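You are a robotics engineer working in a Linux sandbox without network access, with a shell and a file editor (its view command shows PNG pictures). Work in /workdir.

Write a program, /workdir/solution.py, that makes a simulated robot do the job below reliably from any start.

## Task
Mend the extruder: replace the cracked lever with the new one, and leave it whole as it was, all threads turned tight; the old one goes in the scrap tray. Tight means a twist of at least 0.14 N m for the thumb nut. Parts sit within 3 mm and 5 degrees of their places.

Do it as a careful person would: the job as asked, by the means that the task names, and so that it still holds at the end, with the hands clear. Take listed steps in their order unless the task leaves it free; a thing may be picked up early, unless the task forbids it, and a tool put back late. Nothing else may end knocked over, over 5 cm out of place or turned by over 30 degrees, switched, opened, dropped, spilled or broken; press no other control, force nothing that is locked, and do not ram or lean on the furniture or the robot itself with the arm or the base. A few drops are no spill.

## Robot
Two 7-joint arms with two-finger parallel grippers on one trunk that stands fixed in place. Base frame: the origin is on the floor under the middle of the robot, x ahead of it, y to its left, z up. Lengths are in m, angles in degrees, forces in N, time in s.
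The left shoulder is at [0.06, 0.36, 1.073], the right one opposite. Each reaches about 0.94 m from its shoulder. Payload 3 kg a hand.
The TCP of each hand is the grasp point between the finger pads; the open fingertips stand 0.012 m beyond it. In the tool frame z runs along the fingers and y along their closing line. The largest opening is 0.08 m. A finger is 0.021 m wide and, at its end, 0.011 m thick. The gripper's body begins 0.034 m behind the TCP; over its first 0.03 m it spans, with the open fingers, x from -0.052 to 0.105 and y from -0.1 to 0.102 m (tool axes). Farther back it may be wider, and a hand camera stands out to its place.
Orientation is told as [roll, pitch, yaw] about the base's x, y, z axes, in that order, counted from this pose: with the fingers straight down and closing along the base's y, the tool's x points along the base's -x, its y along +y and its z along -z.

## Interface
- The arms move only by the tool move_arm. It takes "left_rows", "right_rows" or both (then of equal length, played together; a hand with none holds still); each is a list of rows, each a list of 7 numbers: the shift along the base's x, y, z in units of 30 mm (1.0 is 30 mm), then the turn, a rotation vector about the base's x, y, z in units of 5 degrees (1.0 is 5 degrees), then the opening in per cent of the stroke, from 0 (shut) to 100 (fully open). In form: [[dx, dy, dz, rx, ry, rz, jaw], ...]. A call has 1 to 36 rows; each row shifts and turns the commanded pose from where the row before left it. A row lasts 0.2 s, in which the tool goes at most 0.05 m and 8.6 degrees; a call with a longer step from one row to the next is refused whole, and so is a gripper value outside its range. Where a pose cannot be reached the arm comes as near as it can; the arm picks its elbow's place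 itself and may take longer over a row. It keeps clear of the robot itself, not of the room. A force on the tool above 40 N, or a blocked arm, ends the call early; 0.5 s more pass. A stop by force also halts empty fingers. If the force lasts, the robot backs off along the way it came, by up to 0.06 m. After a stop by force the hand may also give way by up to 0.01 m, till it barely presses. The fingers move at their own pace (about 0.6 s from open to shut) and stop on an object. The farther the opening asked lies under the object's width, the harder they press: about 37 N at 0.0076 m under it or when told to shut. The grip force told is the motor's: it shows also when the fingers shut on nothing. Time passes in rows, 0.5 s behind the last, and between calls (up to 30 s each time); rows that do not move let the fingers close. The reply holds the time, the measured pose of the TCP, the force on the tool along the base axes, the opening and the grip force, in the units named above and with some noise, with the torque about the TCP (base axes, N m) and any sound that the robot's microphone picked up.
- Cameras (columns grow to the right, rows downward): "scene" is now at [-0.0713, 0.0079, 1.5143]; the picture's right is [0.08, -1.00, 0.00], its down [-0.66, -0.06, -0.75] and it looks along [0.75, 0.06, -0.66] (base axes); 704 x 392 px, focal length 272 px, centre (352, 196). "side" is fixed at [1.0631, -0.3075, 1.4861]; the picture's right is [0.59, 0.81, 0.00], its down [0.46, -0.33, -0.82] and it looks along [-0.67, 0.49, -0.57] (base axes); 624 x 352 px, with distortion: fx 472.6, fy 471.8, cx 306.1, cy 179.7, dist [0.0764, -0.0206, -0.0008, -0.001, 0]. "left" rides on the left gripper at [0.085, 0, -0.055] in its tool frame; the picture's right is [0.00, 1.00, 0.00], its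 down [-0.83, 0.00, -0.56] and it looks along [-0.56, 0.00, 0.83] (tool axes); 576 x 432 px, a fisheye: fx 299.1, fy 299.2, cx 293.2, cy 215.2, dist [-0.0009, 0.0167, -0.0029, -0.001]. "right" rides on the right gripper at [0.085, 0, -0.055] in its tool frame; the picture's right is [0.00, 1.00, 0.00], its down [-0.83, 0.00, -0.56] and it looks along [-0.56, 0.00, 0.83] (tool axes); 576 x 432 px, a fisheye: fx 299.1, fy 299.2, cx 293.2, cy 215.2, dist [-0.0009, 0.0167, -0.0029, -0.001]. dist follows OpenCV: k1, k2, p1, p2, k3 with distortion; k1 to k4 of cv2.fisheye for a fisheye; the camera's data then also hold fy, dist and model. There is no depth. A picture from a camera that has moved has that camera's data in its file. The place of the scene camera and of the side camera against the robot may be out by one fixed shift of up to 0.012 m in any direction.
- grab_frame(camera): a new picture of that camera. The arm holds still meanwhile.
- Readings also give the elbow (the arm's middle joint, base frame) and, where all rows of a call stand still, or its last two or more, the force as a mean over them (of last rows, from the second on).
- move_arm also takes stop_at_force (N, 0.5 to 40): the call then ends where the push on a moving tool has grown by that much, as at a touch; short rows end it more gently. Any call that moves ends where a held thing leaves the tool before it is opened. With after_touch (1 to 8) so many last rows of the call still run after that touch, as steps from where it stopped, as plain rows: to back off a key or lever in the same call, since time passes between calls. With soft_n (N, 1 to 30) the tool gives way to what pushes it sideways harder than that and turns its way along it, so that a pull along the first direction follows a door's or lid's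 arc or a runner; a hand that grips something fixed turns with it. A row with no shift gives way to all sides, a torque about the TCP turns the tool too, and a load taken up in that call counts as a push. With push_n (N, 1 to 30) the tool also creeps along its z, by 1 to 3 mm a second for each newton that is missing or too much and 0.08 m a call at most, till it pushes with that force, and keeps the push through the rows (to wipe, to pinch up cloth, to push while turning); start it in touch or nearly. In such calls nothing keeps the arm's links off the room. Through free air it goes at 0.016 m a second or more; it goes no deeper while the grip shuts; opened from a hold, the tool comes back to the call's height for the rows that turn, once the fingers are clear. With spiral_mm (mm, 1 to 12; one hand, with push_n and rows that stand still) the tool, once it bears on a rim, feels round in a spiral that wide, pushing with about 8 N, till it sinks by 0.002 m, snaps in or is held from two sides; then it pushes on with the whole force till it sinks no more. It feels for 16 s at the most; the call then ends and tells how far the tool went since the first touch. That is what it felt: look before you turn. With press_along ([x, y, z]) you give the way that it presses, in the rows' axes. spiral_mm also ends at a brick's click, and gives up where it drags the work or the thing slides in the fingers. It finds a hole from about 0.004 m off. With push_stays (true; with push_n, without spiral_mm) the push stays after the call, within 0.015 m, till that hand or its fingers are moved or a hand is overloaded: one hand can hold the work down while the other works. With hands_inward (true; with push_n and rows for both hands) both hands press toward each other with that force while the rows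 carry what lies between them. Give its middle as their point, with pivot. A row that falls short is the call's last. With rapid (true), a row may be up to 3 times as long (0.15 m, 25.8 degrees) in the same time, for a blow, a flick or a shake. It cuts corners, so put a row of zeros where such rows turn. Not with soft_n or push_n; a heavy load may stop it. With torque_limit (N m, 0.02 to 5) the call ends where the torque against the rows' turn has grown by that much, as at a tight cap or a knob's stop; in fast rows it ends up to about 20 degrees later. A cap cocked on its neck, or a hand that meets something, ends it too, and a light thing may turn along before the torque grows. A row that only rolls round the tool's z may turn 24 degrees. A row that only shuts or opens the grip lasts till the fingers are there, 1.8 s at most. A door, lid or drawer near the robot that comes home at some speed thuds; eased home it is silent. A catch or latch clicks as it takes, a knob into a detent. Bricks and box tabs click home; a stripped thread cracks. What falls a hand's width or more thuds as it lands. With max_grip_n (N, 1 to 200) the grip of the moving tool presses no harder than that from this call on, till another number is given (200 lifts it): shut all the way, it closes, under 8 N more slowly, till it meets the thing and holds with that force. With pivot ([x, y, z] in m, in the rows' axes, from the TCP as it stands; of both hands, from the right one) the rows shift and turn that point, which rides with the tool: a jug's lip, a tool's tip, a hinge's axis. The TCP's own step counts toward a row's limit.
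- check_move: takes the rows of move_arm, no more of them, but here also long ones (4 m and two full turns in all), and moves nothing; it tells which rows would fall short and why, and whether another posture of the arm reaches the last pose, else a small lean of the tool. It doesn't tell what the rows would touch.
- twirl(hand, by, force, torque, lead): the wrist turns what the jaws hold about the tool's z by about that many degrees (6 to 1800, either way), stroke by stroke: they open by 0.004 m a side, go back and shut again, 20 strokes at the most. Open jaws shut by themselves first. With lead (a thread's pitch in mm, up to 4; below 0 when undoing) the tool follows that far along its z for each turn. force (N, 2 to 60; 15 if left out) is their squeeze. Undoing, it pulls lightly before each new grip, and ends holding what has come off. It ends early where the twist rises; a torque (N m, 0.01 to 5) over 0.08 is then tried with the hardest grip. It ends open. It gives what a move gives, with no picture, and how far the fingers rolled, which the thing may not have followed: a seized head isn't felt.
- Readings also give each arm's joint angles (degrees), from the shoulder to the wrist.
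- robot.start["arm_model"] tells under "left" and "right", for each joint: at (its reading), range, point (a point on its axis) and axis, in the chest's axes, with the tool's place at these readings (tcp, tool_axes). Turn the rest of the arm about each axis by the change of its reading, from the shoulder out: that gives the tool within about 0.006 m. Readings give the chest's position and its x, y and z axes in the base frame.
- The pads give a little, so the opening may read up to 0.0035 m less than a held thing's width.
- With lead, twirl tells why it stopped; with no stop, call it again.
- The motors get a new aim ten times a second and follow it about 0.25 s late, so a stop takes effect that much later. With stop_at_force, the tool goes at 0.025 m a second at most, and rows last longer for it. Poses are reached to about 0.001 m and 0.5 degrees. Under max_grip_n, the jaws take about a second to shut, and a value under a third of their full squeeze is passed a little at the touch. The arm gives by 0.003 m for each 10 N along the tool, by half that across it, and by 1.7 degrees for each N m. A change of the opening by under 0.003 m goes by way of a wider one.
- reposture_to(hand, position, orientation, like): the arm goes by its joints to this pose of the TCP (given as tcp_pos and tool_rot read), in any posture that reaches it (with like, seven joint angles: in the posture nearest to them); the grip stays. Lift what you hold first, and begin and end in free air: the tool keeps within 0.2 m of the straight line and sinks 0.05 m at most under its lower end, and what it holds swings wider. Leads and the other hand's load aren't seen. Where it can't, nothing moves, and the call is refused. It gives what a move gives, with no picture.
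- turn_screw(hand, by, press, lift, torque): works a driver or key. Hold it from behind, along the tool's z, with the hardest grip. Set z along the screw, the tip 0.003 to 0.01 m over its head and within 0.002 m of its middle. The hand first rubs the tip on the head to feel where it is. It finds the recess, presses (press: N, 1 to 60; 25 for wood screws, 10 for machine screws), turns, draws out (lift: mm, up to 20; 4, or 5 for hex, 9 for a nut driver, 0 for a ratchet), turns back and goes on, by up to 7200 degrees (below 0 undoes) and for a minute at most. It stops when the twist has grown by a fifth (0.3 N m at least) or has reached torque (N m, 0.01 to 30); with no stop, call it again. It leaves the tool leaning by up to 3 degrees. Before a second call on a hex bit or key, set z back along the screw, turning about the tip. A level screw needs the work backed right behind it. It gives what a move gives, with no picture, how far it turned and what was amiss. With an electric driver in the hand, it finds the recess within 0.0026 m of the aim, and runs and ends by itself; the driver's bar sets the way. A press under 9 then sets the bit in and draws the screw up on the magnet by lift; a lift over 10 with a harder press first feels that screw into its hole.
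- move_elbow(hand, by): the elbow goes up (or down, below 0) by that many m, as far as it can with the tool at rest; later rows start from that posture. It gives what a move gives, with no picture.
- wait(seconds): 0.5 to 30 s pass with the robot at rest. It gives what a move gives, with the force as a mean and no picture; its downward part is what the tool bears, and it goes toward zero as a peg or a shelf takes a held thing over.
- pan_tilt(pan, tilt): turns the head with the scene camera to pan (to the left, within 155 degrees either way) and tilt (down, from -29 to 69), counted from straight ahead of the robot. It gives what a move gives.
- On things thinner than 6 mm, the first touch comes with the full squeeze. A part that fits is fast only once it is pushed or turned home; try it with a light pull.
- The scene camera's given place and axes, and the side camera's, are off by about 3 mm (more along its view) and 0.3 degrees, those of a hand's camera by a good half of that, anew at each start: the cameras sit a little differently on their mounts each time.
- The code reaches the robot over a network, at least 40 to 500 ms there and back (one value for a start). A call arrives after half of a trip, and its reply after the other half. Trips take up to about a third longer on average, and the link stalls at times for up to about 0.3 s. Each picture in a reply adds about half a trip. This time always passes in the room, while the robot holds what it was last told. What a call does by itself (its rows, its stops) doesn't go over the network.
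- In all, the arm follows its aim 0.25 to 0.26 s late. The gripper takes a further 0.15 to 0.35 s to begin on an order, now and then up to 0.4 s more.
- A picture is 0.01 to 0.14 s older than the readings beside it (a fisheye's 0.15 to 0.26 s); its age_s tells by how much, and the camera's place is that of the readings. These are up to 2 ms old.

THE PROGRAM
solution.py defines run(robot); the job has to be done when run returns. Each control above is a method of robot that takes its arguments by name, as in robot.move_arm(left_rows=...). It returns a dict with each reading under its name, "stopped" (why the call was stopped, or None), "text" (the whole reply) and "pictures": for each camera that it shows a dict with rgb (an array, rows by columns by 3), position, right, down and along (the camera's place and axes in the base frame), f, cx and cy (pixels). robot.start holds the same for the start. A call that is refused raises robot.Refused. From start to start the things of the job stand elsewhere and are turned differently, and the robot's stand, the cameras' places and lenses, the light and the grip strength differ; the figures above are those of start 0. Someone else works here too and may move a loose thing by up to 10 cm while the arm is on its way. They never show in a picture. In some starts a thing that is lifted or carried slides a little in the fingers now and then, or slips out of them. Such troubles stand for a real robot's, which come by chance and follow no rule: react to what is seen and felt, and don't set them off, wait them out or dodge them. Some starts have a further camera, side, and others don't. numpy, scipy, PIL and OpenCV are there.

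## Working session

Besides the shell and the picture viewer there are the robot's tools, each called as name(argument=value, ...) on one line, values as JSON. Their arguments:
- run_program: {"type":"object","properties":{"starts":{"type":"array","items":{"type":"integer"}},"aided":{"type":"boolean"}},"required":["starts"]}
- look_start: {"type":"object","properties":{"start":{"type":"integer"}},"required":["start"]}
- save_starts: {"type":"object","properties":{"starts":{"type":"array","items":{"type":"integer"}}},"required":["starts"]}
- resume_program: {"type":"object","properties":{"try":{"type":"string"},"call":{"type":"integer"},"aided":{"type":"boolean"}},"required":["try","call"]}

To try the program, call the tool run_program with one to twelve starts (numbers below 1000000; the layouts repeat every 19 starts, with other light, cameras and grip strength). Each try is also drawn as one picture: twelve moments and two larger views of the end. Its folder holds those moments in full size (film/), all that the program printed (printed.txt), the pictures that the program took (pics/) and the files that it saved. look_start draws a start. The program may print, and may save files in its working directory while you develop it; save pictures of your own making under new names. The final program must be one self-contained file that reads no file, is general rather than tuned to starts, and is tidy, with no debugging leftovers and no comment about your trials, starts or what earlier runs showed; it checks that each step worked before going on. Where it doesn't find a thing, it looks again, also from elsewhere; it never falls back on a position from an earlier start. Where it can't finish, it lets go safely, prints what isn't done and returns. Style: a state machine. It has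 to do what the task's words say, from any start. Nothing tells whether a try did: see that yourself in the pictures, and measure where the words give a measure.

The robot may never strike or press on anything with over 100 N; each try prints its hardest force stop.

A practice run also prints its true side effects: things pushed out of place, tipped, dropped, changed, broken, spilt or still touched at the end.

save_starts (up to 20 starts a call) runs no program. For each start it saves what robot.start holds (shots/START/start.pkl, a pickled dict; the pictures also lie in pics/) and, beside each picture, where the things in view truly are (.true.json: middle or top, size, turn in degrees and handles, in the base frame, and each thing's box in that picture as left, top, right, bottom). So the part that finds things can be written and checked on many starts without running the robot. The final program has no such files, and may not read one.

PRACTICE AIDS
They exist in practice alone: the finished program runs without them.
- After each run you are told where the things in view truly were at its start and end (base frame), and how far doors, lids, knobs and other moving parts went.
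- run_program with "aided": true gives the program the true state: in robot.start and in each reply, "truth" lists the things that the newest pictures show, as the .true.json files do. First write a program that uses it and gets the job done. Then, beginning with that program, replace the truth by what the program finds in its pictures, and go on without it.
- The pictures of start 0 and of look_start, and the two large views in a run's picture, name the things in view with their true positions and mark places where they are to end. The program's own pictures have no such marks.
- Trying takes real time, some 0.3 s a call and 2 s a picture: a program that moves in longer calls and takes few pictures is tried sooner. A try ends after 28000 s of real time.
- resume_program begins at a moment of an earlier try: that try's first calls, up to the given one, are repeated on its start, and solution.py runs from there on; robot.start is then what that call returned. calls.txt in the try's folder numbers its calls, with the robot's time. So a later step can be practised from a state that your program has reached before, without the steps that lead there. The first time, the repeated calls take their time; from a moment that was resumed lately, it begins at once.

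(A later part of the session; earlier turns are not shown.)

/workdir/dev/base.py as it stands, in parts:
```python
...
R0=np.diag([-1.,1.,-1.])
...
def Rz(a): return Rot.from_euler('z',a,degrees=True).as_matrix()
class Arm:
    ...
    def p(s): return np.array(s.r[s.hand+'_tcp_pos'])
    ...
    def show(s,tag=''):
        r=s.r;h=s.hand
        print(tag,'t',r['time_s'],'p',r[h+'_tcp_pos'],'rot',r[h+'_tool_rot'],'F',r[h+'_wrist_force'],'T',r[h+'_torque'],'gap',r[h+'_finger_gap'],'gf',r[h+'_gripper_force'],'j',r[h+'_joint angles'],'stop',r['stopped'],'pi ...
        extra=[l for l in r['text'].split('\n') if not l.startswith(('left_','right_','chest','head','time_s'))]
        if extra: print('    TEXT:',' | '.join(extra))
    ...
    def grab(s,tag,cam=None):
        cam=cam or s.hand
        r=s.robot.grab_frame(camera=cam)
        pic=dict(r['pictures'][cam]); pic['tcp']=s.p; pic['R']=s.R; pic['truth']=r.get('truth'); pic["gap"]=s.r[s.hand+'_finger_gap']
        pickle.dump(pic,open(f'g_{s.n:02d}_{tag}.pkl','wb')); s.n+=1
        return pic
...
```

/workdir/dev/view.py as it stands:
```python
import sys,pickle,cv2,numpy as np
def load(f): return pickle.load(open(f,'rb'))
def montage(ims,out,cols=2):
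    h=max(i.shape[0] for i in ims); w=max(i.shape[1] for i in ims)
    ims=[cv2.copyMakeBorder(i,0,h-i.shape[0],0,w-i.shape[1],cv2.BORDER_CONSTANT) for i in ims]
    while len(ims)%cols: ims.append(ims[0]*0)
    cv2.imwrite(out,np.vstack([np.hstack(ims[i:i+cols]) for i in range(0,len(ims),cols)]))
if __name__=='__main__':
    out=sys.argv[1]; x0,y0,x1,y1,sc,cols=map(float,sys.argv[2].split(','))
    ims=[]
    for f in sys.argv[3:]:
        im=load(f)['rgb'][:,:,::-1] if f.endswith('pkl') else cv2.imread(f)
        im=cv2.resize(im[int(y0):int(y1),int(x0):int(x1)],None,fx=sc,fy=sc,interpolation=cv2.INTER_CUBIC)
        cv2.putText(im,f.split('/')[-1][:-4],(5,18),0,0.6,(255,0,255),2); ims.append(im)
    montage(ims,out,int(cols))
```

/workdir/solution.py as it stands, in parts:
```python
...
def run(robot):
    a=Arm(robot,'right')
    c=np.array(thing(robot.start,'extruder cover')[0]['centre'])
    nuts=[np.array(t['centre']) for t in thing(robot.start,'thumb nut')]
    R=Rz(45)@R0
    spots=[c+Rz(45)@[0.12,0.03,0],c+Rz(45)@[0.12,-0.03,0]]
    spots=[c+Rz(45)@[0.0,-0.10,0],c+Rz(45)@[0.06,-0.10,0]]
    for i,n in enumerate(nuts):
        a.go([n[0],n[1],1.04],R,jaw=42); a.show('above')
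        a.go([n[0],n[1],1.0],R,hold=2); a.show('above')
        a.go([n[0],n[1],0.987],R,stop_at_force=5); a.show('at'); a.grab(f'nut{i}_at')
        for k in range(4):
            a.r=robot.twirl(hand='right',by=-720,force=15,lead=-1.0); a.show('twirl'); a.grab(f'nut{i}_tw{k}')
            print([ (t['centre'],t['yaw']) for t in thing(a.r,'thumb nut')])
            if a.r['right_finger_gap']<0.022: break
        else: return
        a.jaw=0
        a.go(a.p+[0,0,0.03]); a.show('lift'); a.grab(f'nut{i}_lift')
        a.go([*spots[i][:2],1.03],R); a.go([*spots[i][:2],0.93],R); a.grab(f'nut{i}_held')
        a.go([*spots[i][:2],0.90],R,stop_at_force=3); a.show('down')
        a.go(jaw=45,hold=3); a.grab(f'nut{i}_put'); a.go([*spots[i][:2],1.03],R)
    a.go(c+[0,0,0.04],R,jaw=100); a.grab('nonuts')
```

View /workdir/pics/a.png

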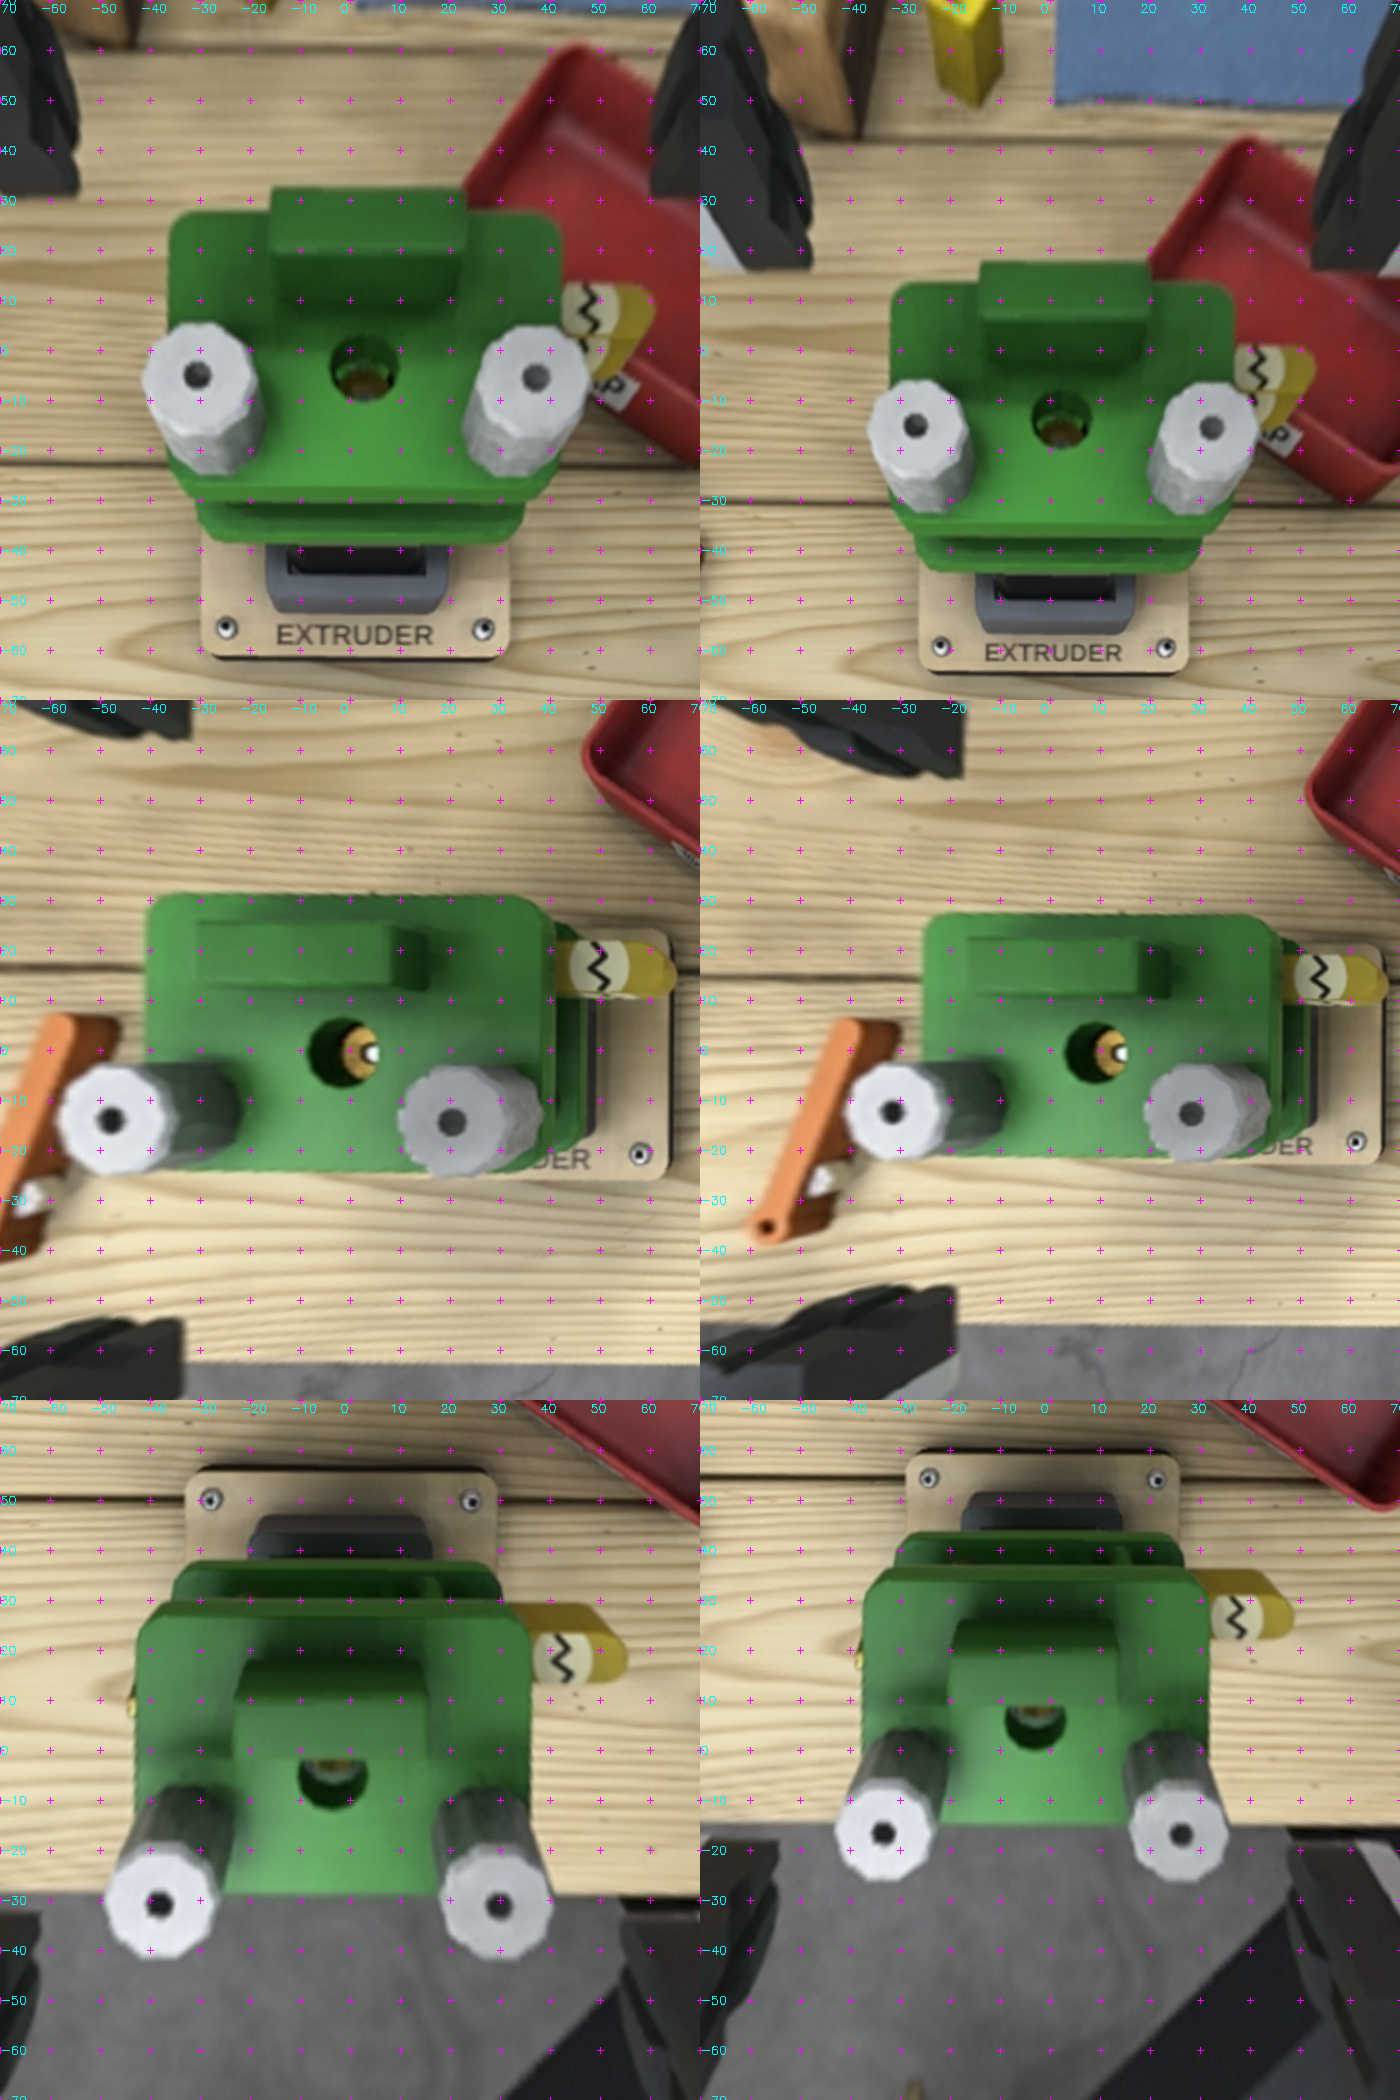

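run_program(starts=[2], aided=true)

```text
start 2: the program ran to its end; ended at 263 s after 38 calls; force stops 0; side effects: none; picture: runs/004_start2/film.png
truly, at the start (base frame, m): new lever middle [0.719, 0.044, 0.906], turned -66.0 degrees; extruder cover middle [0.631, -0.093, 0.975], turned -135.0 degrees; thumb nut middle [0.641, -0.061, 0.979], turned -135.0 degrees; thumb nut middle [0.598, -0.103, 0.979], turned -135.0 degrees; cracked lever middle [0.627, -0.115, 0.96], turned -135.0 degrees; scrap tray top [0.623, -0.218, 0.904], turned -169.0 degrees; scrap tray middle [0.623, -0.218, 0.911], turned -169.0 degrees; cleaning cloth middle [0.76, -0.367, 0.901]; printed cube middle [0.796, -0.208, 0.91], turned 13.0 degrees
truly, at the end (base frame, m): new lever middle [0.719, 0.044, 0.906], turned -66.0 degrees; extruder cover middle [0.631, -0.093, 0.975], turned -135.0 degrees; drive gear middle [0.628, -0.09, 0.96], turned -135.0 degrees; thumb nut middle [0.687, 0.064, 0.906], turned -130.0 degrees; thumb nut middle [0.598, -0.103, 0.979], turned -135.0 degrees; cracked lever middle [0.627, -0.115, 0.96], turned -135.0 degrees; scrap tray top [0.623, -0.218, 0.904], turned -169.0 degrees; scrap tray middle [0.623, -0.218, 0.911], turned -169.0 degrees; printed cube middle [0.796, -0.208, 0.91], turned 13.0 degrees; sanding block middle [0.863, -0.184, 0.915], turned -55.0 degrees; printed bracket middle [0.902, -0.116, 0.92], turned -61.0 degrees; printed cube middle [0.838, -0.251, 0.91], turned 50.0 degrees; printed gear middle [0.951, -0.067, 0.904], turned -135.0 degrees; cleaning cloth middle [0.76, -0.367, 0.901]; printed bracket middle [0.962, -0.205, 0.92], turned -24.0 degrees; printed knob middle [0.902,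 -0.3, 0.913], turned 87.0 degrees
oints allow a turn about the tool's z of: [330.0, 0.0]
above t 241.6 p [0.649, -0.0801, 1.0261] rot [-0.3, 0.9, -88.0] F [-0.1, -0.8, -0.3] T [0.01, 0.01, -0.01] gap 0.0332 gf 0.0 j [-29.7, 88.7, 108.7, 92.1, -87.1, 108.0, -208.7] stop None pics []
    TEXT: right hand out of reach, approached as far as the arm can: row 1 (row 1: joint 7 at its end (1 is at the shoulder); short by 0.003 m and 8.0 degrees) | right joints allow a turn about the tool's z of: [330.0, 0.0]
above t 242.8 p [0.649, -0.0801, 1.0261] rot [-0.3, 0.9, -88.0] F [0.5, 0.6, 0.8] T [0.01, 0.01, 0.02] gap 0.0332 gf 0.1 j [-29.7, 88.7, 108.7, 92.1, -87.1, 108.0, -208.7] stop None pics []
    TEXT: right hand out of reach, approached as far as the arm can: row 1 (row 1: joint 7 at its end (1 is at the shoulder); short by 0.004 m and 8.0 degrees) | right joints allow a turn about the tool's z of: [330.0, 0.0]
at t 244.0 p [0.649, -0.0801, 1.0261] rot [-0.3, 0.9, -88.0] F [0.2, 0.1, -0.5] T [0.0, 0.0, 0.02] gap 0.0332 gf 0.1 j [-29.7, 88.7, 108.7, 92.1, -87.1, 108.0, -208.7] stop None pics []
    TEXT: right hand out of reach, approached as far as the arm can: row 1 (row 1: joint 7 at its end (1 is at the shoulder); short by 0.004 m and 8.0 degrees) | right joints allow a turn about the tool's z of: [330.0, 0.0]
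twirl t 249.0 p [0.649, -0.0801, 1.0261] rot [-0.3, 0.9, -88.0] F [0.6, 1.0, -0.2] T [0.02, 0.0, 0.01] gap 0.001 gf 0.1 j [-29.7, 88.7, 108.7, 92.1, -87.1, 108.0, -208.7] stop the jaws are shut, and hold nothing pics []
    TEXT: fingers rolled: 0.0 | strokes: 0 | stopped: the jaws are shut, and hold nothing
[([0.687, 0.064, 0.906], -130.0), ([0.598, -0.103, 0.979], -135.0)]
lift t 251.1 p [0.6491, -0.0801, 1.046] rot [-0.3, 0.9, -88.0] F [0.1, 0.8, -0.1] T [0.01, 0.01, 0.0] gap 0.001 gf 0.1 j [-28.1, 89.0, 111.6, 90.5, -87.9, 110.9, -208.9] stop None pics []
    TEXT: right hand out of reach, approached as far as the arm can: row 1 (row 1: joint 7 at its end (1 is at the shoulder); short by 0.01 m and 0.0 degrees) | right joints allow a turn about the tool's z of: [330.0, 0.0]
down t 256.2 p [0.6488, -0.0799, 1.0461] rot [-0.3, 0.9, -88.0] F [-0.5, -0.5, -0.3] T [0.0, 0.03, 0.04] gap 0.001 gf 0.1 j [-28.1, 89.0, 111.6, 90.5, -87.9, 110.9, -208.9] stop None pics []
    TEXT: right hand out of reach, approached as far as the arm can: row 1 (row 1: joint 7 at its end (1 is at the shoulder); short by 0.01 m and 8.0 degrees) | right joints allow a turn about the tool's z of: [330.0, 0.0]
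```

```bash
cd /workdir; cat runs/004_start2/printed.txt | cut -c1-420 | head -60; cat runs/004_start2/calls.txt | tr '\n' ';'; ls runs/004_start2; python3 dev/view.py pics/a.png 120,80,470,400,1.8,3 $(ls runs/004_start2/g_*nut0*.pkl)
```

```text
above t 2.8 p [0.6403, -0.0606, 1.0397] rot [0.0, 0.1, 45.0] F [0.2, -0.5, 0.5] T [0.0, -0.01, 0.0] gap 0.034 gf 0.1 j [15.7, 20.3, 13.3, 96.3, -5.1, 64.1, -14.5] stop None pics []
    TEXT: right joints allow a turn about the tool's z of: [140.0, -220.0]
above t 4.6 p [0.6419, -0.0612, 1.0006] rot [-0.1, 0.1, 44.9] F [-0.7, -0.2, -0.3] T [-0.03, 0.0, 0.0] gap 0.034 gf 0.0 j [15.8, 22.5, 13.0, 99.0, -5.8, 59.3, -14.1] stop None pics []
    TEXT: right joints allow a turn about the tool's z of: [140.0, -220.0]
at t 6.1 p [0.6406, -0.0611, 0.9866] rot [0.2, -0.2, 44.9] F [-0.4, 0.7, 0.1] T [-0.02, 0.03, -0.01] gap 0.034 gf 0.1 j [15.7, 23.1, 13.0, 100.3, -5.7, 57.1, -14.1] stop None pics []
    TEXT: right joints allow a turn about the tool's z of: [140.0, -220.0]
twirl t 76.2 p [0.6404, -0.0609, 0.9873] rot [-0.2, 0.1, -114.0] F [-0.1, -0.6, -0.2] T [-0.03, 0.02, -0.01] gap 0.0318 gf 0.0 j [-10.9, 30.0, 44.6, 99.3, -23.6, 60.6, -204.3] stop None pics []
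    TEXT: fingers rolled: -561.0 | strokes: 7
[([0.641, -0.061, 0.98], 65.0), ([0.598, -0.103, 0.979], -135.0)]
twirl t 140.6 p [0.6424, -0.0569, 0.9886] rot [-0.3, 0.6, -113.8] F [0.1, 0.0, 0.1] T [0.0, 0.0, 0.0] gap 0.031 gf 0.1 j [-11.1, 30.7, 45.2, 98.6, -23.9, 60.7, -204.3] stop None pics []
    TEXT: fingers rolled: -378.0 | strokes: 5
[([0.641, -0.061, 0.981], 75.0), ([0.598, -0.103, 0.979], -135.0)]
twirl t 208.6 p [0.6417, -0.0582, 0.9899] rot [-0.4, 0.7, -112.7] F [0.4, 1.3, -0.2] T [0.0, 0.02, 0.0] gap 0.0317 gf 0.0 j [-11.6, 30.5, 45.6, 98.9, -23.7, 60.6, -205.5] stop None pics []
    TEXT: fingers rolled: -390.0 | strokes: 6
[([0.641, -0.061, 0.982], 96.0), ([0.598, -0.103, 0.979], -135.0)]
twirl t 228.0 p [0.6396, -0.0639, 0.9948] rot [-0.4, 0.7, -112.6] F [0.5, -0.5, 0.0] T [0.01, -0.01, 0.01] gap 0.02 gf 13.3 j [-12.4, 29.2, 45.7, 99.8, -22.7, 60.6, -206.4] stop it has come off its thread and is still held pics []
    TEXT: fingers rolled: -180.0 | strokes: 2 | stopped: it has come off its thread and is still held
[([0.641, -0.061, 0.987], -83.0), ([0.598, -0.103, 0.979], -135.0)]
lift t 230.0 p [0.6401, -0.0647, 1.0246] rot [-0.5, 0.7, -112.7] F [-0.2, 0.1, -0.4] T [0.04, 0.01, 0.0] gap 0.0195 gf 43.3 j [-13.1, 27.3, 46.9, 97.9, -21.0, 64.0, -207.5] stop None pics []
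    TEXT: right joints allow a turn about the tool's z of: [340.0, -20.0]
down t 235.9 p [0.649, -0.0801, 1.0261] rot [-0.3, 0.9, -88.0] F [-0.6, -0.5, -0.3] T [0.03, -0.01, 0.02] gap 0.0189 gf 43.1 j [-29.7, 88.7, 108.7, 92.1, -87.1, 108.0, -208.7] stop None pics []
    TEXT: right hand out of reach, approached as far as the arm can: row 1 (row 1: joint 7 at its end (1 is at the shoulder); short by 0.009 m and 8.0 degrees) | right joints allow a turn about the tool's z of: [330.0, 0.0]
above t 241.6 p [0.649, -0.0801, 1.0261] rot [-0.3, 0.9, -88.0] F [-0.1, -0.8, -0.3] T [0.01, 0.01, -0.01] gap 0.0332 gf 0.0 j [-29.7, 88.7, 108.7, 92.1, -87.1, 108.0, -208.7] stop None pics []
    TEXT: right hand out of reach, approached as far as the arm can: row 1 (row 1: joint 7 at its end (1 is at the shoulder); short by 0.003 m and 8.0 degrees) | right joints allow a turn about the tool's z of: [330.0, 0.0]
above t 242.8 p [0.649, -0.0801, 1.0261] rot [-0.3, 0.9, -88.0] F [0.5, 0.6, 0.8] T [0.01, 0.01, 0.02] gap 0.0332 gf 0.1 j [-29.7, 88.7, 108.7, 92.1, -87.1, 108.0, -208.7] stop None pics []
    TEXT: right hand out of reach, approached as far as the arm can: row 1 (row 1: joint 7 at its end (1 is at the shoulder); short by 0.004 m and 8.0 degrees) | right joints allow a turn about the tool's z of: [330.0, 0.0]
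at t 244.0 p [0.649, -0.0801, 1.0261] rot [-0.3, 0.9, -88.0] F [0.2, 0.1, -0.5] T [0.0, 0.0, 0.02] gap 0.0332 gf 0.1 j [-29.7, 88.7, 108.7, 92.1, -87.1, 108.0, -208.7] stop None pics []
    TEXT: right hand out of reach, approached as far as the arm can: row 1 (row 1: joint 7 at its end (1 is at the shoulder); short by 0.004 m and 8.0 degrees) | right joints allow a turn about the tool's z of: [330.0, 0.0]
twirl t 249.0 p [0.649, -0.0801, 1.0261] rot [-0.3, 0.9, -88.0] F [0.6, 1.0, -0.2] T [0.02, 0.0, 0.01] gap 0.001 gf 0.1 j [-29.7, 88.7, 108.7, 92.1, -87.1, 108.0, -208.7] stop the jaws are shut, and hold nothing pics []
    TEXT: fingers rolled: 0.0 | strokes: 0 | stopped: the jaws are shut, and hold nothing
[([0.687, 0.064, 0.906], -130.0), ([0.598, -0.103, 0.979], -135.0)]
lift t 251.1 p [0.6491, -0.0801, 1.046] rot [-0.3, 0.9, -88.0] F [0.1, 0.8, -0.1] T [0.01, 0.01, 0.0] gap 0.001 gf 0.1 j [-28.1, 89.0, 111.6, 90.5, -87.9, 110.9, -208.9] stop None pics []
    TEXT: right hand out of reach, approached as far as the arm can: row 1 (row 1: joint 7 at its end (1 is at the shoulder); short by 0.01 m and 0.0 degrees) | right joints allow a turn about the tool's z of: [330.0, 0.0]
down t 256.2 p [0.6488, -0.0799, 1.0461] rot [-0.3, 0.9, -88.0] F [-0.5, -0.5, -0.3] T [0.0, 0.03, 0.04] gap 0.001 gf 0.1 j [-28.1, 89.0, 111.6, 90.5, -87.9, 110.9, -208.9] stop None pics []
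    TEXT: right hand out of reach, approached as far as the arm can: row 1 (row 1: joint 7 at its end (1 is at the shoulder); short by 0.01 m and 8.0 degrees) | right joints allow a turn about the tool's z of: [330.0, 0.0]
1 2.8 s move_arm;2 4.6 s move_arm;3 6.1 s move_arm;4 6.6 s grab_frame;5 76.2 s twirl;6 76.7 s grab_frame;7 140.6 s twirl;8 141.1 s grab_frame;9 208.6 s twirl;10 209.1 s grab_frame;11 228.0 s twirl;12 228.6 s grab_frame;13 230.0 s move_arm;14 230.5 s grab_frame;15 232.8 s move_arm;16 234.0 s move_arm;17 234.5 s grab_frame;18 235.9 s move_arm;19 237.9 s move_arm;20 238.5 s grab_frame;21 239.9 s move_arm;22 241.6 s move_arm;23 242.8 s move_arm;24 244.0 s move_arm;25 244.4 s grab_frame;26 249.0 s twirl;27 249.6 s grab_frame;28 251.1 s move_arm;29 251.6 s grab_frame;30 253.1 s move_arm;31 254.4 s move_arm;32 254.8 s grab_frame;33 256.2 s move_arm;34 258.4 s move_arm;35 258.8 s grab_frame;36 260.2 s move_arm;37 262.2 s move_arm;38 262.7 s grab_frame;calls.txt
film
film.png
g_00_nut0_at.pkl
g_01_nut0_tw0.pkl
g_02_nut0_tw1.pkl
g_03_nut0_tw2.pkl
g_04_nut0_tw3.pkl
g_05_nut0_lift.pkl
g_06_nut0_held.pkl
g_07_nut0_put.pkl
g_08_nut1_at.pkl
g_09_nut1_tw0.pkl
g_10_nut1_lift.pkl
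g_11_nut1_held.pkl
g_12_nut1_put.pkl
g_13_nonuts.pkl
pics
printed.txt
solution.py
```

View /workdir/pics/a.png

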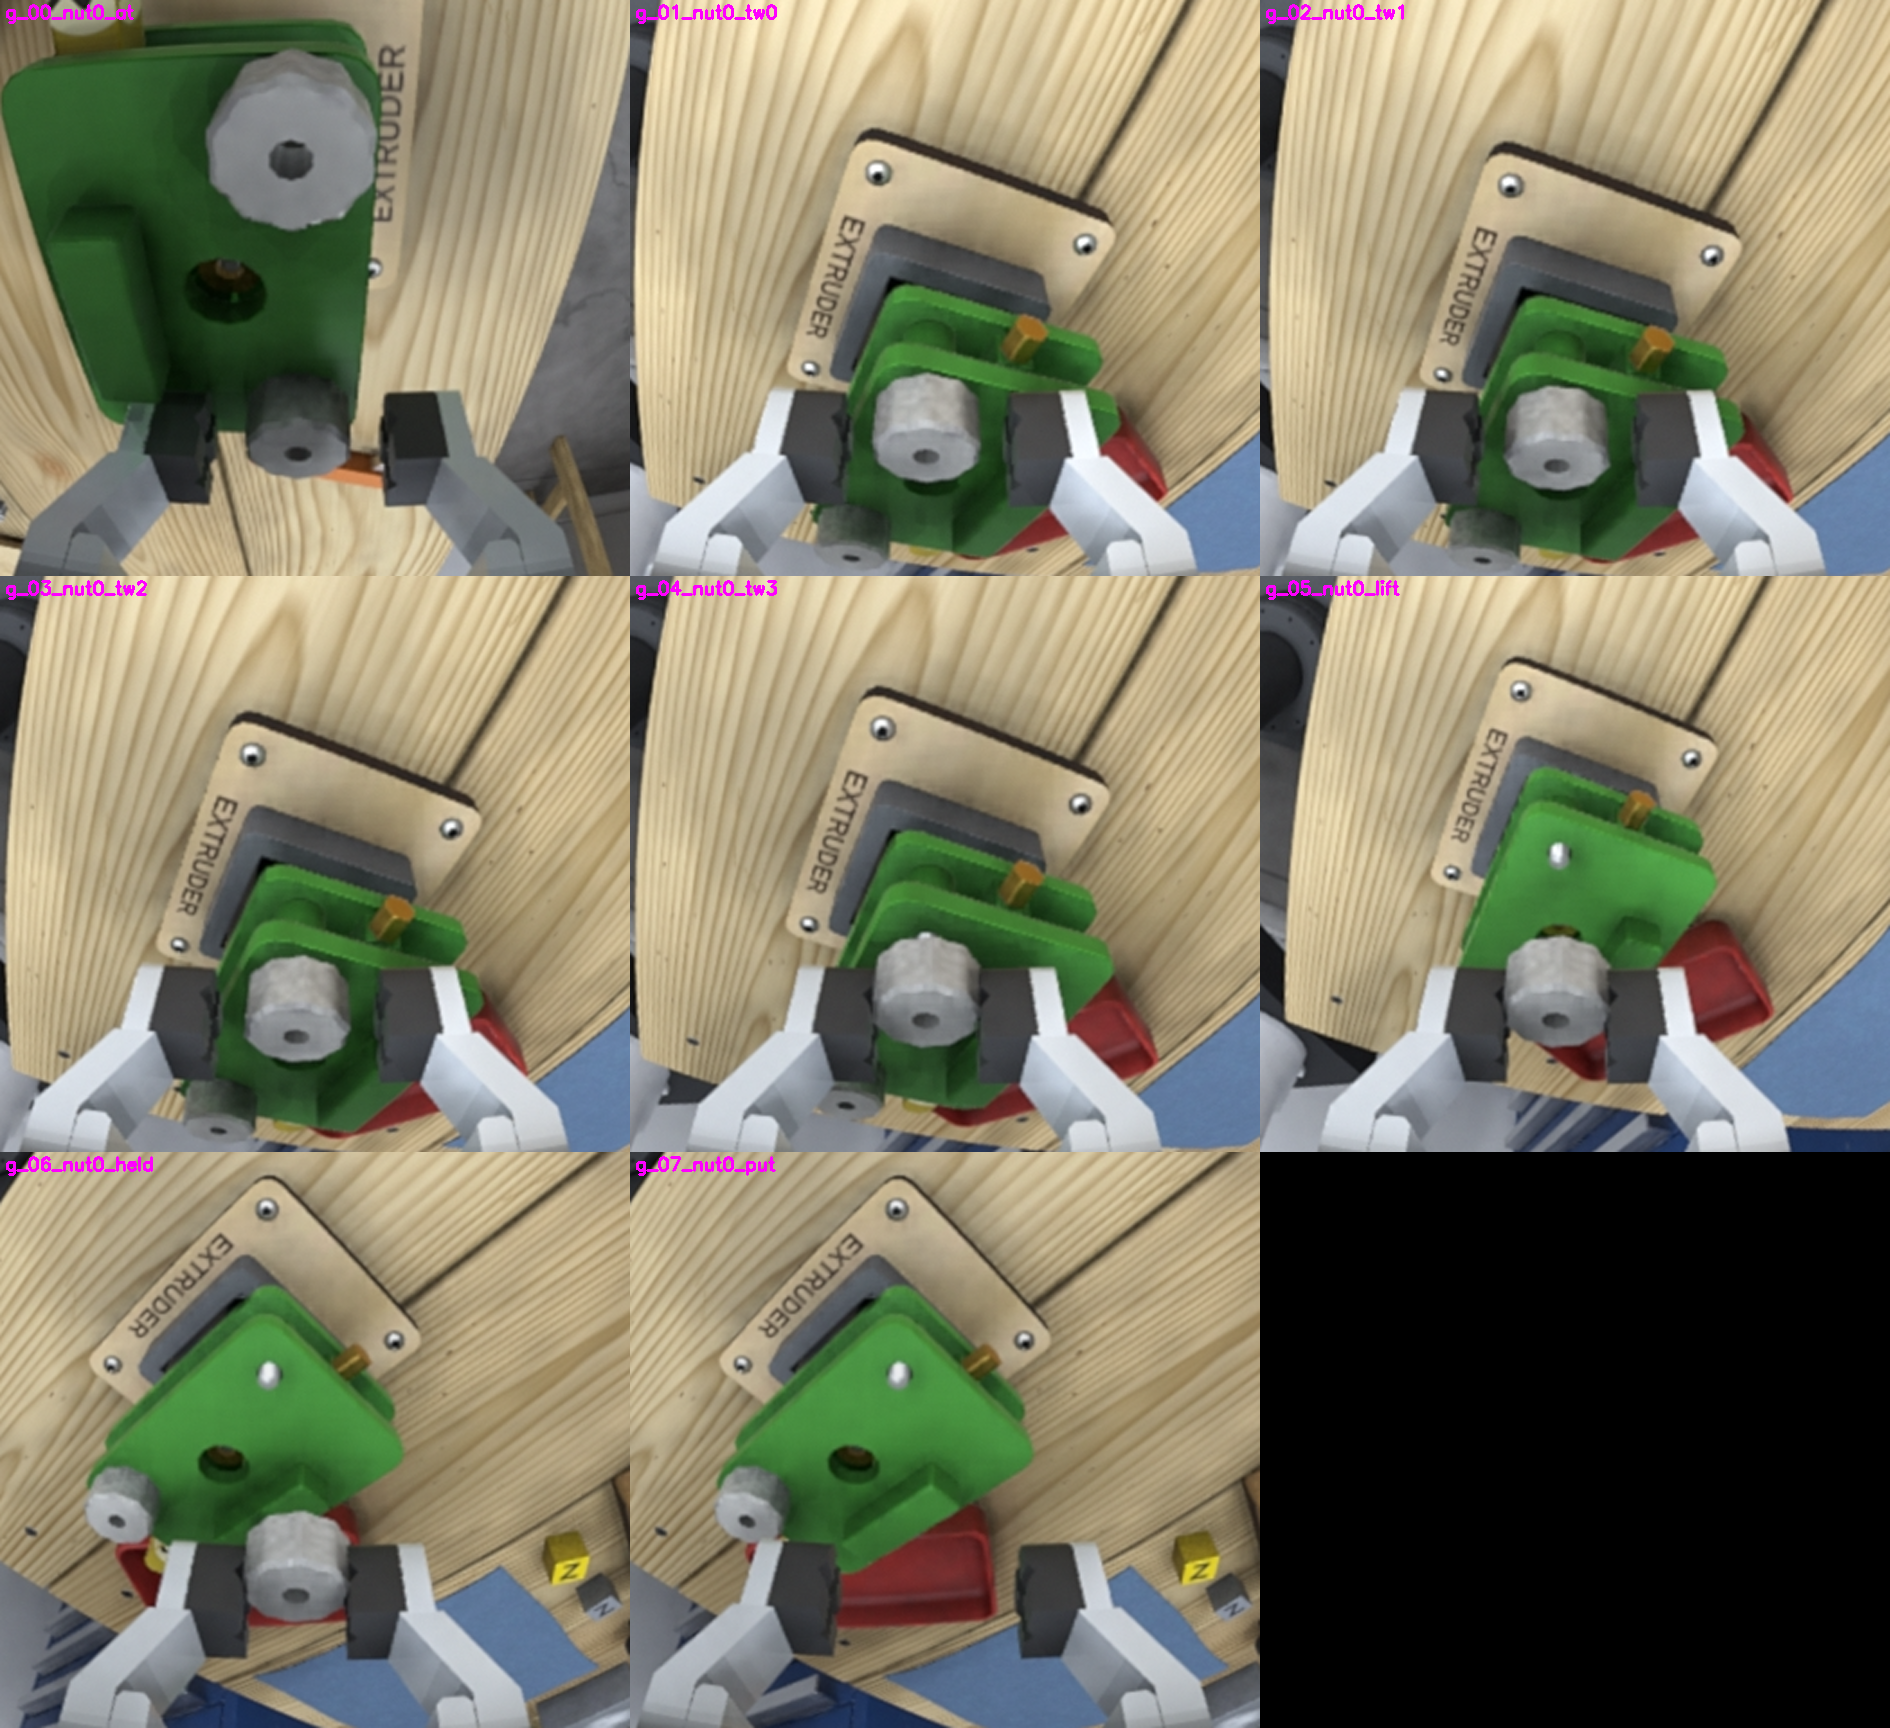

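```bash
cd /workdir; cat >> dev/base.py <<'EOF'
SH={'right':np.array([0.06,-0.36]),'left':np.array([0.06,0.36])}
def wrap(a): return (a+180)%360-180
class Arm2(Arm):
    @property
    def yaw(s):
        d=s.p[:2]-SH[s.hand]; az=math.degrees(math.atan2(d[1],d[0])); j=s.r[s.hand+'_joint angles'][6]
        est=az-j if s.hand=='right' else az+j
        R=s.R@R0; y=math.degrees(math.atan2(R[1,0],R[0,0]))
        return est+wrap(y-est)
    def to(s,p=None,yaw=None,jaw=None,step=0.035,turn=8,hold=2,**k):
        if jaw is not None: s.jaw=jaw
        d=np.zeros(3) if p is None else np.array(p)-s.p
        y0=s.yaw; dy=0 if yaw is None else yaw-y0
        n=max(1,math.ceil(np.linalg.norm(d)/step),math.ceil(abs(dy)/turn))
        rows=[]; Rp=s.R
        for i in range(n):
            Rn=Rz(y0+dy*(i+1)/n)@R0 if yaw is not None else Rp
            rows.append([*(d/n/0.03),*(Rot.from_matrix(Rn@Rp.T).as_rotvec(degrees=True)/5),s.jaw]); Rp=Rn
        rows+=[[0]*6+[s.jaw]]*hold
        while rows:
            s.rows(rows[:36],**k); rows=rows[36:]
            if s.r['stopped']: break
        return s.r
    def tr(s,*names):
        for t in s.r.get('truth') or []:
            if t['name'] in names: print('    TRUE',t['name'],t.get('centre'),t.get('yaw'),t.get('tilt'),t.get('foot_top_z'))
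EOF
cat > dev/e3.py <<'EOF'
def run(robot):
    a=Arm2(robot,'right'); a.jaw=0
    c=np.array([0.631,-0.093,0.975])
    E=lambda u,v,z: np.array([*(c+Rz(-135)@[u,v,0])[:2],z])
    def put(s,zc):
        a.to([*s[:2],1.04],45); a.to([*s[:2],zc+0.01],45); a.show('over')
        a.to([*s[:2],zc-0.01],45,stop_at_force=3,step=0.003,hold=0); a.show('down')
        a.to(jaw=45,hold=4); a.grab('put'); a.tr('thumb nut','extruder cover'); a.to([*s[:2],1.04],45)
    put(E(-0.04,0.10,0),0.913)
    n=E(0.03,-0.016,0)
    a.to([n[0],n[1],1.04],45,jaw=42)
    a.to([n[0],n[1],0.987],45); a.show('at')
    for k in range(6):
        a.r=robot.twirl(hand='right',by=-1800,force=15,lead=-0.8); a.show('twirl')
        a.tr('thumb nut')
        if a.r['right_finger_gap']<0.022: break
    else: return
    a.jaw=0
    a.to(a.p+[0,0,0.03]); a.show('lift')
    put(E(0.01,0.10,0),0.913)
    for yaw in (-45,45,135):
        a.to(E(0,0,1.02),yaw,jaw=100); a.grab(f'nonuts{yaw}')
    a.to(E(0,0.016,1.02),45,jaw=35); a.to(E(0,0.016,0.987),45); a.grab('rib')
    a.to(jaw=0,hold=5,max_grip_n=20); a.show('rib'); a.grab('ribheld')
    a.to(a.p+[0,0,0.03],step=0.005,stop_at_force=15); a.show('lift'); a.grab('coverlift'); a.tr('extruder cover')
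    put(E(-0.12,0.03,0),0.920)
    for yaw in (-45,45,135):
        a.to(E(0,0,1.0)+Rz(yaw)@[0.04,0,0],yaw,jaw=100); a.grab(f'open{yaw}')
    a.tr('cracked lever','extruder cover','drive gear'); print(a.r['truth'])
EOF
cat dev/base.py dev/e3.py > solution.py
```

```text
(no output)
```

resume_program(try="004_start2", call=13, aided=true)

```text
start 2: the program ran to its end; ended at 398 s after 42 calls; force stops 6, the hardest at 67 N; side effects: none; picture: runs/005_start2/film.png
truly, at the start (base frame, m): new lever middle [0.719, 0.044, 0.906], turned -66.0 degrees; extruder cover middle [0.631, -0.093, 0.975], turned -135.0 degrees; thumb nut middle [0.641, -0.061, 0.979], turned -135.0 degrees; thumb nut middle [0.598, -0.103, 0.979], turned -135.0 degrees; cracked lever middle [0.627, -0.115, 0.96], turned -135.0 degrees; scrap tray top [0.623, -0.218, 0.904], turned -169.0 degrees; scrap tray middle [0.623, -0.218, 0.911], turned -169.0 degrees; cleaning cloth middle [0.76, -0.367, 0.901]; printed cube middle [0.796, -0.208, 0.91], turned 13.0 degrees
truly, at the end (base frame, m): new lever middle [0.719, 0.044, 0.906], turned -66.0 degrees; extruder cover middle [0.631, -0.093, 0.975], turned -134.0 degrees; drive gear middle [0.628, -0.09, 0.96], turned -135.0 degrees; thumb nut middle [0.641, -0.061, 0.981], turned 152.0 degrees; thumb nut middle [0.7, -0.173, 0.906], turned -136.0 degrees; cracked lever middle [0.627, -0.115, 0.96], turned -135.0 degrees; scrap tray top [0.623, -0.218, 0.904], turned -169.0 degrees; scrap tray middle [0.623, -0.218, 0.911], turned -169.0 degrees; printed cube middle [0.796, -0.208, 0.91], turned 13.0 degrees; sanding block middle [0.863, -0.184, 0.915], turned -55.0 degrees; printed bracket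 middle [0.902, -0.116, 0.92], turned -61.0 degrees; printed cube middle [0.838, -0.251, 0.91], turned 50.0 degrees; cleaning cloth middle [0.76, -0.367, 0.901]; printed gear middle [0.951, -0.067, 0.904], turned -135.0 degrees; printed bracket middle [0.962, -0.205, 0.92], turned -24.0 degrees; printed knob middle [0.902, -0.3, 0.913], turned 87.0 degrees
-136.0 0 [0.9, 0.912]
    TRUE extruder cover [0.631, -0.093, 0.975] -134.0 0 [0.967, 0.984]
    TRUE drive gear [0.628, -0.09, 0.96] -135.0 0 [0.954, 0.966]
    TRUE cracked lever [0.627, -0.115, 0.96] -135.0 0 [0.954, 0.966]
[{'name': 'new lever', 'centre': [0.719, 0.044, 0.906], 'size': [0.091, 0.019, 0.012], 'yaw': -66.0, 'tilt': 0, 'foot_top_z': [0.9, 0.912]}, {'name': 'extruder cover', 'centre': [0.631, -0.093, 0.975], 'size': [0.08, 0.056, 0.017], 'yaw': -134.0, 'tilt': 0, 'foot_top_z': [0.967, 0.984]}, {'name': 'drive gear', 'centre': [0.628, -0.09, 0.96], 'size': [0.012, 0.012, 0.012], 'yaw': -135.0, 'tilt': 0, 'foot_top_z': [0.954, 0.966]}, {'name': 'thumb nut', 'centre': [0.641, -0.061, 0.981], 'size': [0.021, 0.02, 0.012], 'yaw': 152.0, 'tilt': 0, 'foot_top_z': [0.975, 0.987]}, {'name': 'thumb nut', 'centre': [0.7, -0.173, 0.906], 'size': [0.021, 0.02, 0.012], 'yaw': -136.0, 'tilt': 0, 'foot_top_z': [0.9, 0.912]}, {'name': 'cracked lever', 'centre': [0.627, -0.115, 0.96], 'size': [0.091, 0.019, 0.012], 'yaw': -135.0, 'tilt': 0, 'foot_top_z': [0.954, 0.966]}, {'name': 'scrap tray', 'top': [0.623, -0.218, 0.904], 'size': [0.114, 0.069], 'yaw': -169.0}, {'name': 'scrap tray', 'centre': [0.623, -0.218, 0.911], 'size': [0.12, 0.075, 0.022], 'yaw': -169.0, 'tilt': 0, 'foot_top_z': [0.9, 0.922]}, {'name': 'printed cube', 'centre': [0.796, -0.208, 0.91], 'size': [0.02, 0.02, 0.02], 'yaw': 13.0, 'tilt': 0, 'foot_top_z':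 [0.9, 0.92]}, {'name': 'sanding block', 'centre': [0.863, -0.184, 0.915], 'size': [0.11, 0.062, 0.03], 'yaw': -55.0, 'tilt': 0, 'foot_top_z': [0.9, 0.93]}, {'name': 'printed bracket', 'centre': [0.902, -0.116, 0.92], 'size': [0.058, 0.038, 0.04], 'yaw': -61.0, 'tilt': 0, 'foot_top_z': [0.9, 0.94]}, {'name': 'printed cube', 'centre': [0.838, -0.251, 0.91], 'size': [0.02, 0.02, 0.02], 'yaw': 50.0, 'tilt': 0, 'foot_top_z': [0.9, 0.92]}, {'name': 'cleaning cloth', 'centre': [0.76, -0.367, 0.901], 'corners': [[0.899, -0.369, 0.902], [0.764, -0.224, 0.901], [0.62, -0.359, 0.901], [0.756, -0.504, 0.901]], 'top_z': 0.902}, {'name': 'printed gear', 'centre': [0.951, -0.067, 0.904], 'size': [0.052, 0.051, 0.008], 'yaw': -135.0, 'tilt': 0, 'foot_top_z': [0.9, 0.908]}, {'name': 'printed bracket', 'centre': [0.962, -0.205, 0.92], 'size': [0.058, 0.038, 0.04], 'yaw': -24.0, 'tilt': 0, 'foot_top_z': [0.9, 0.94]}, {'name': 'printed knob', 'centre': [0.902, -0.3, 0.913], 'size': [0.036, 0.036, 0.026], 'yaw': 87.0, 'tilt': 0, 'foot_top_z': [0.9, 0.926]}]
```

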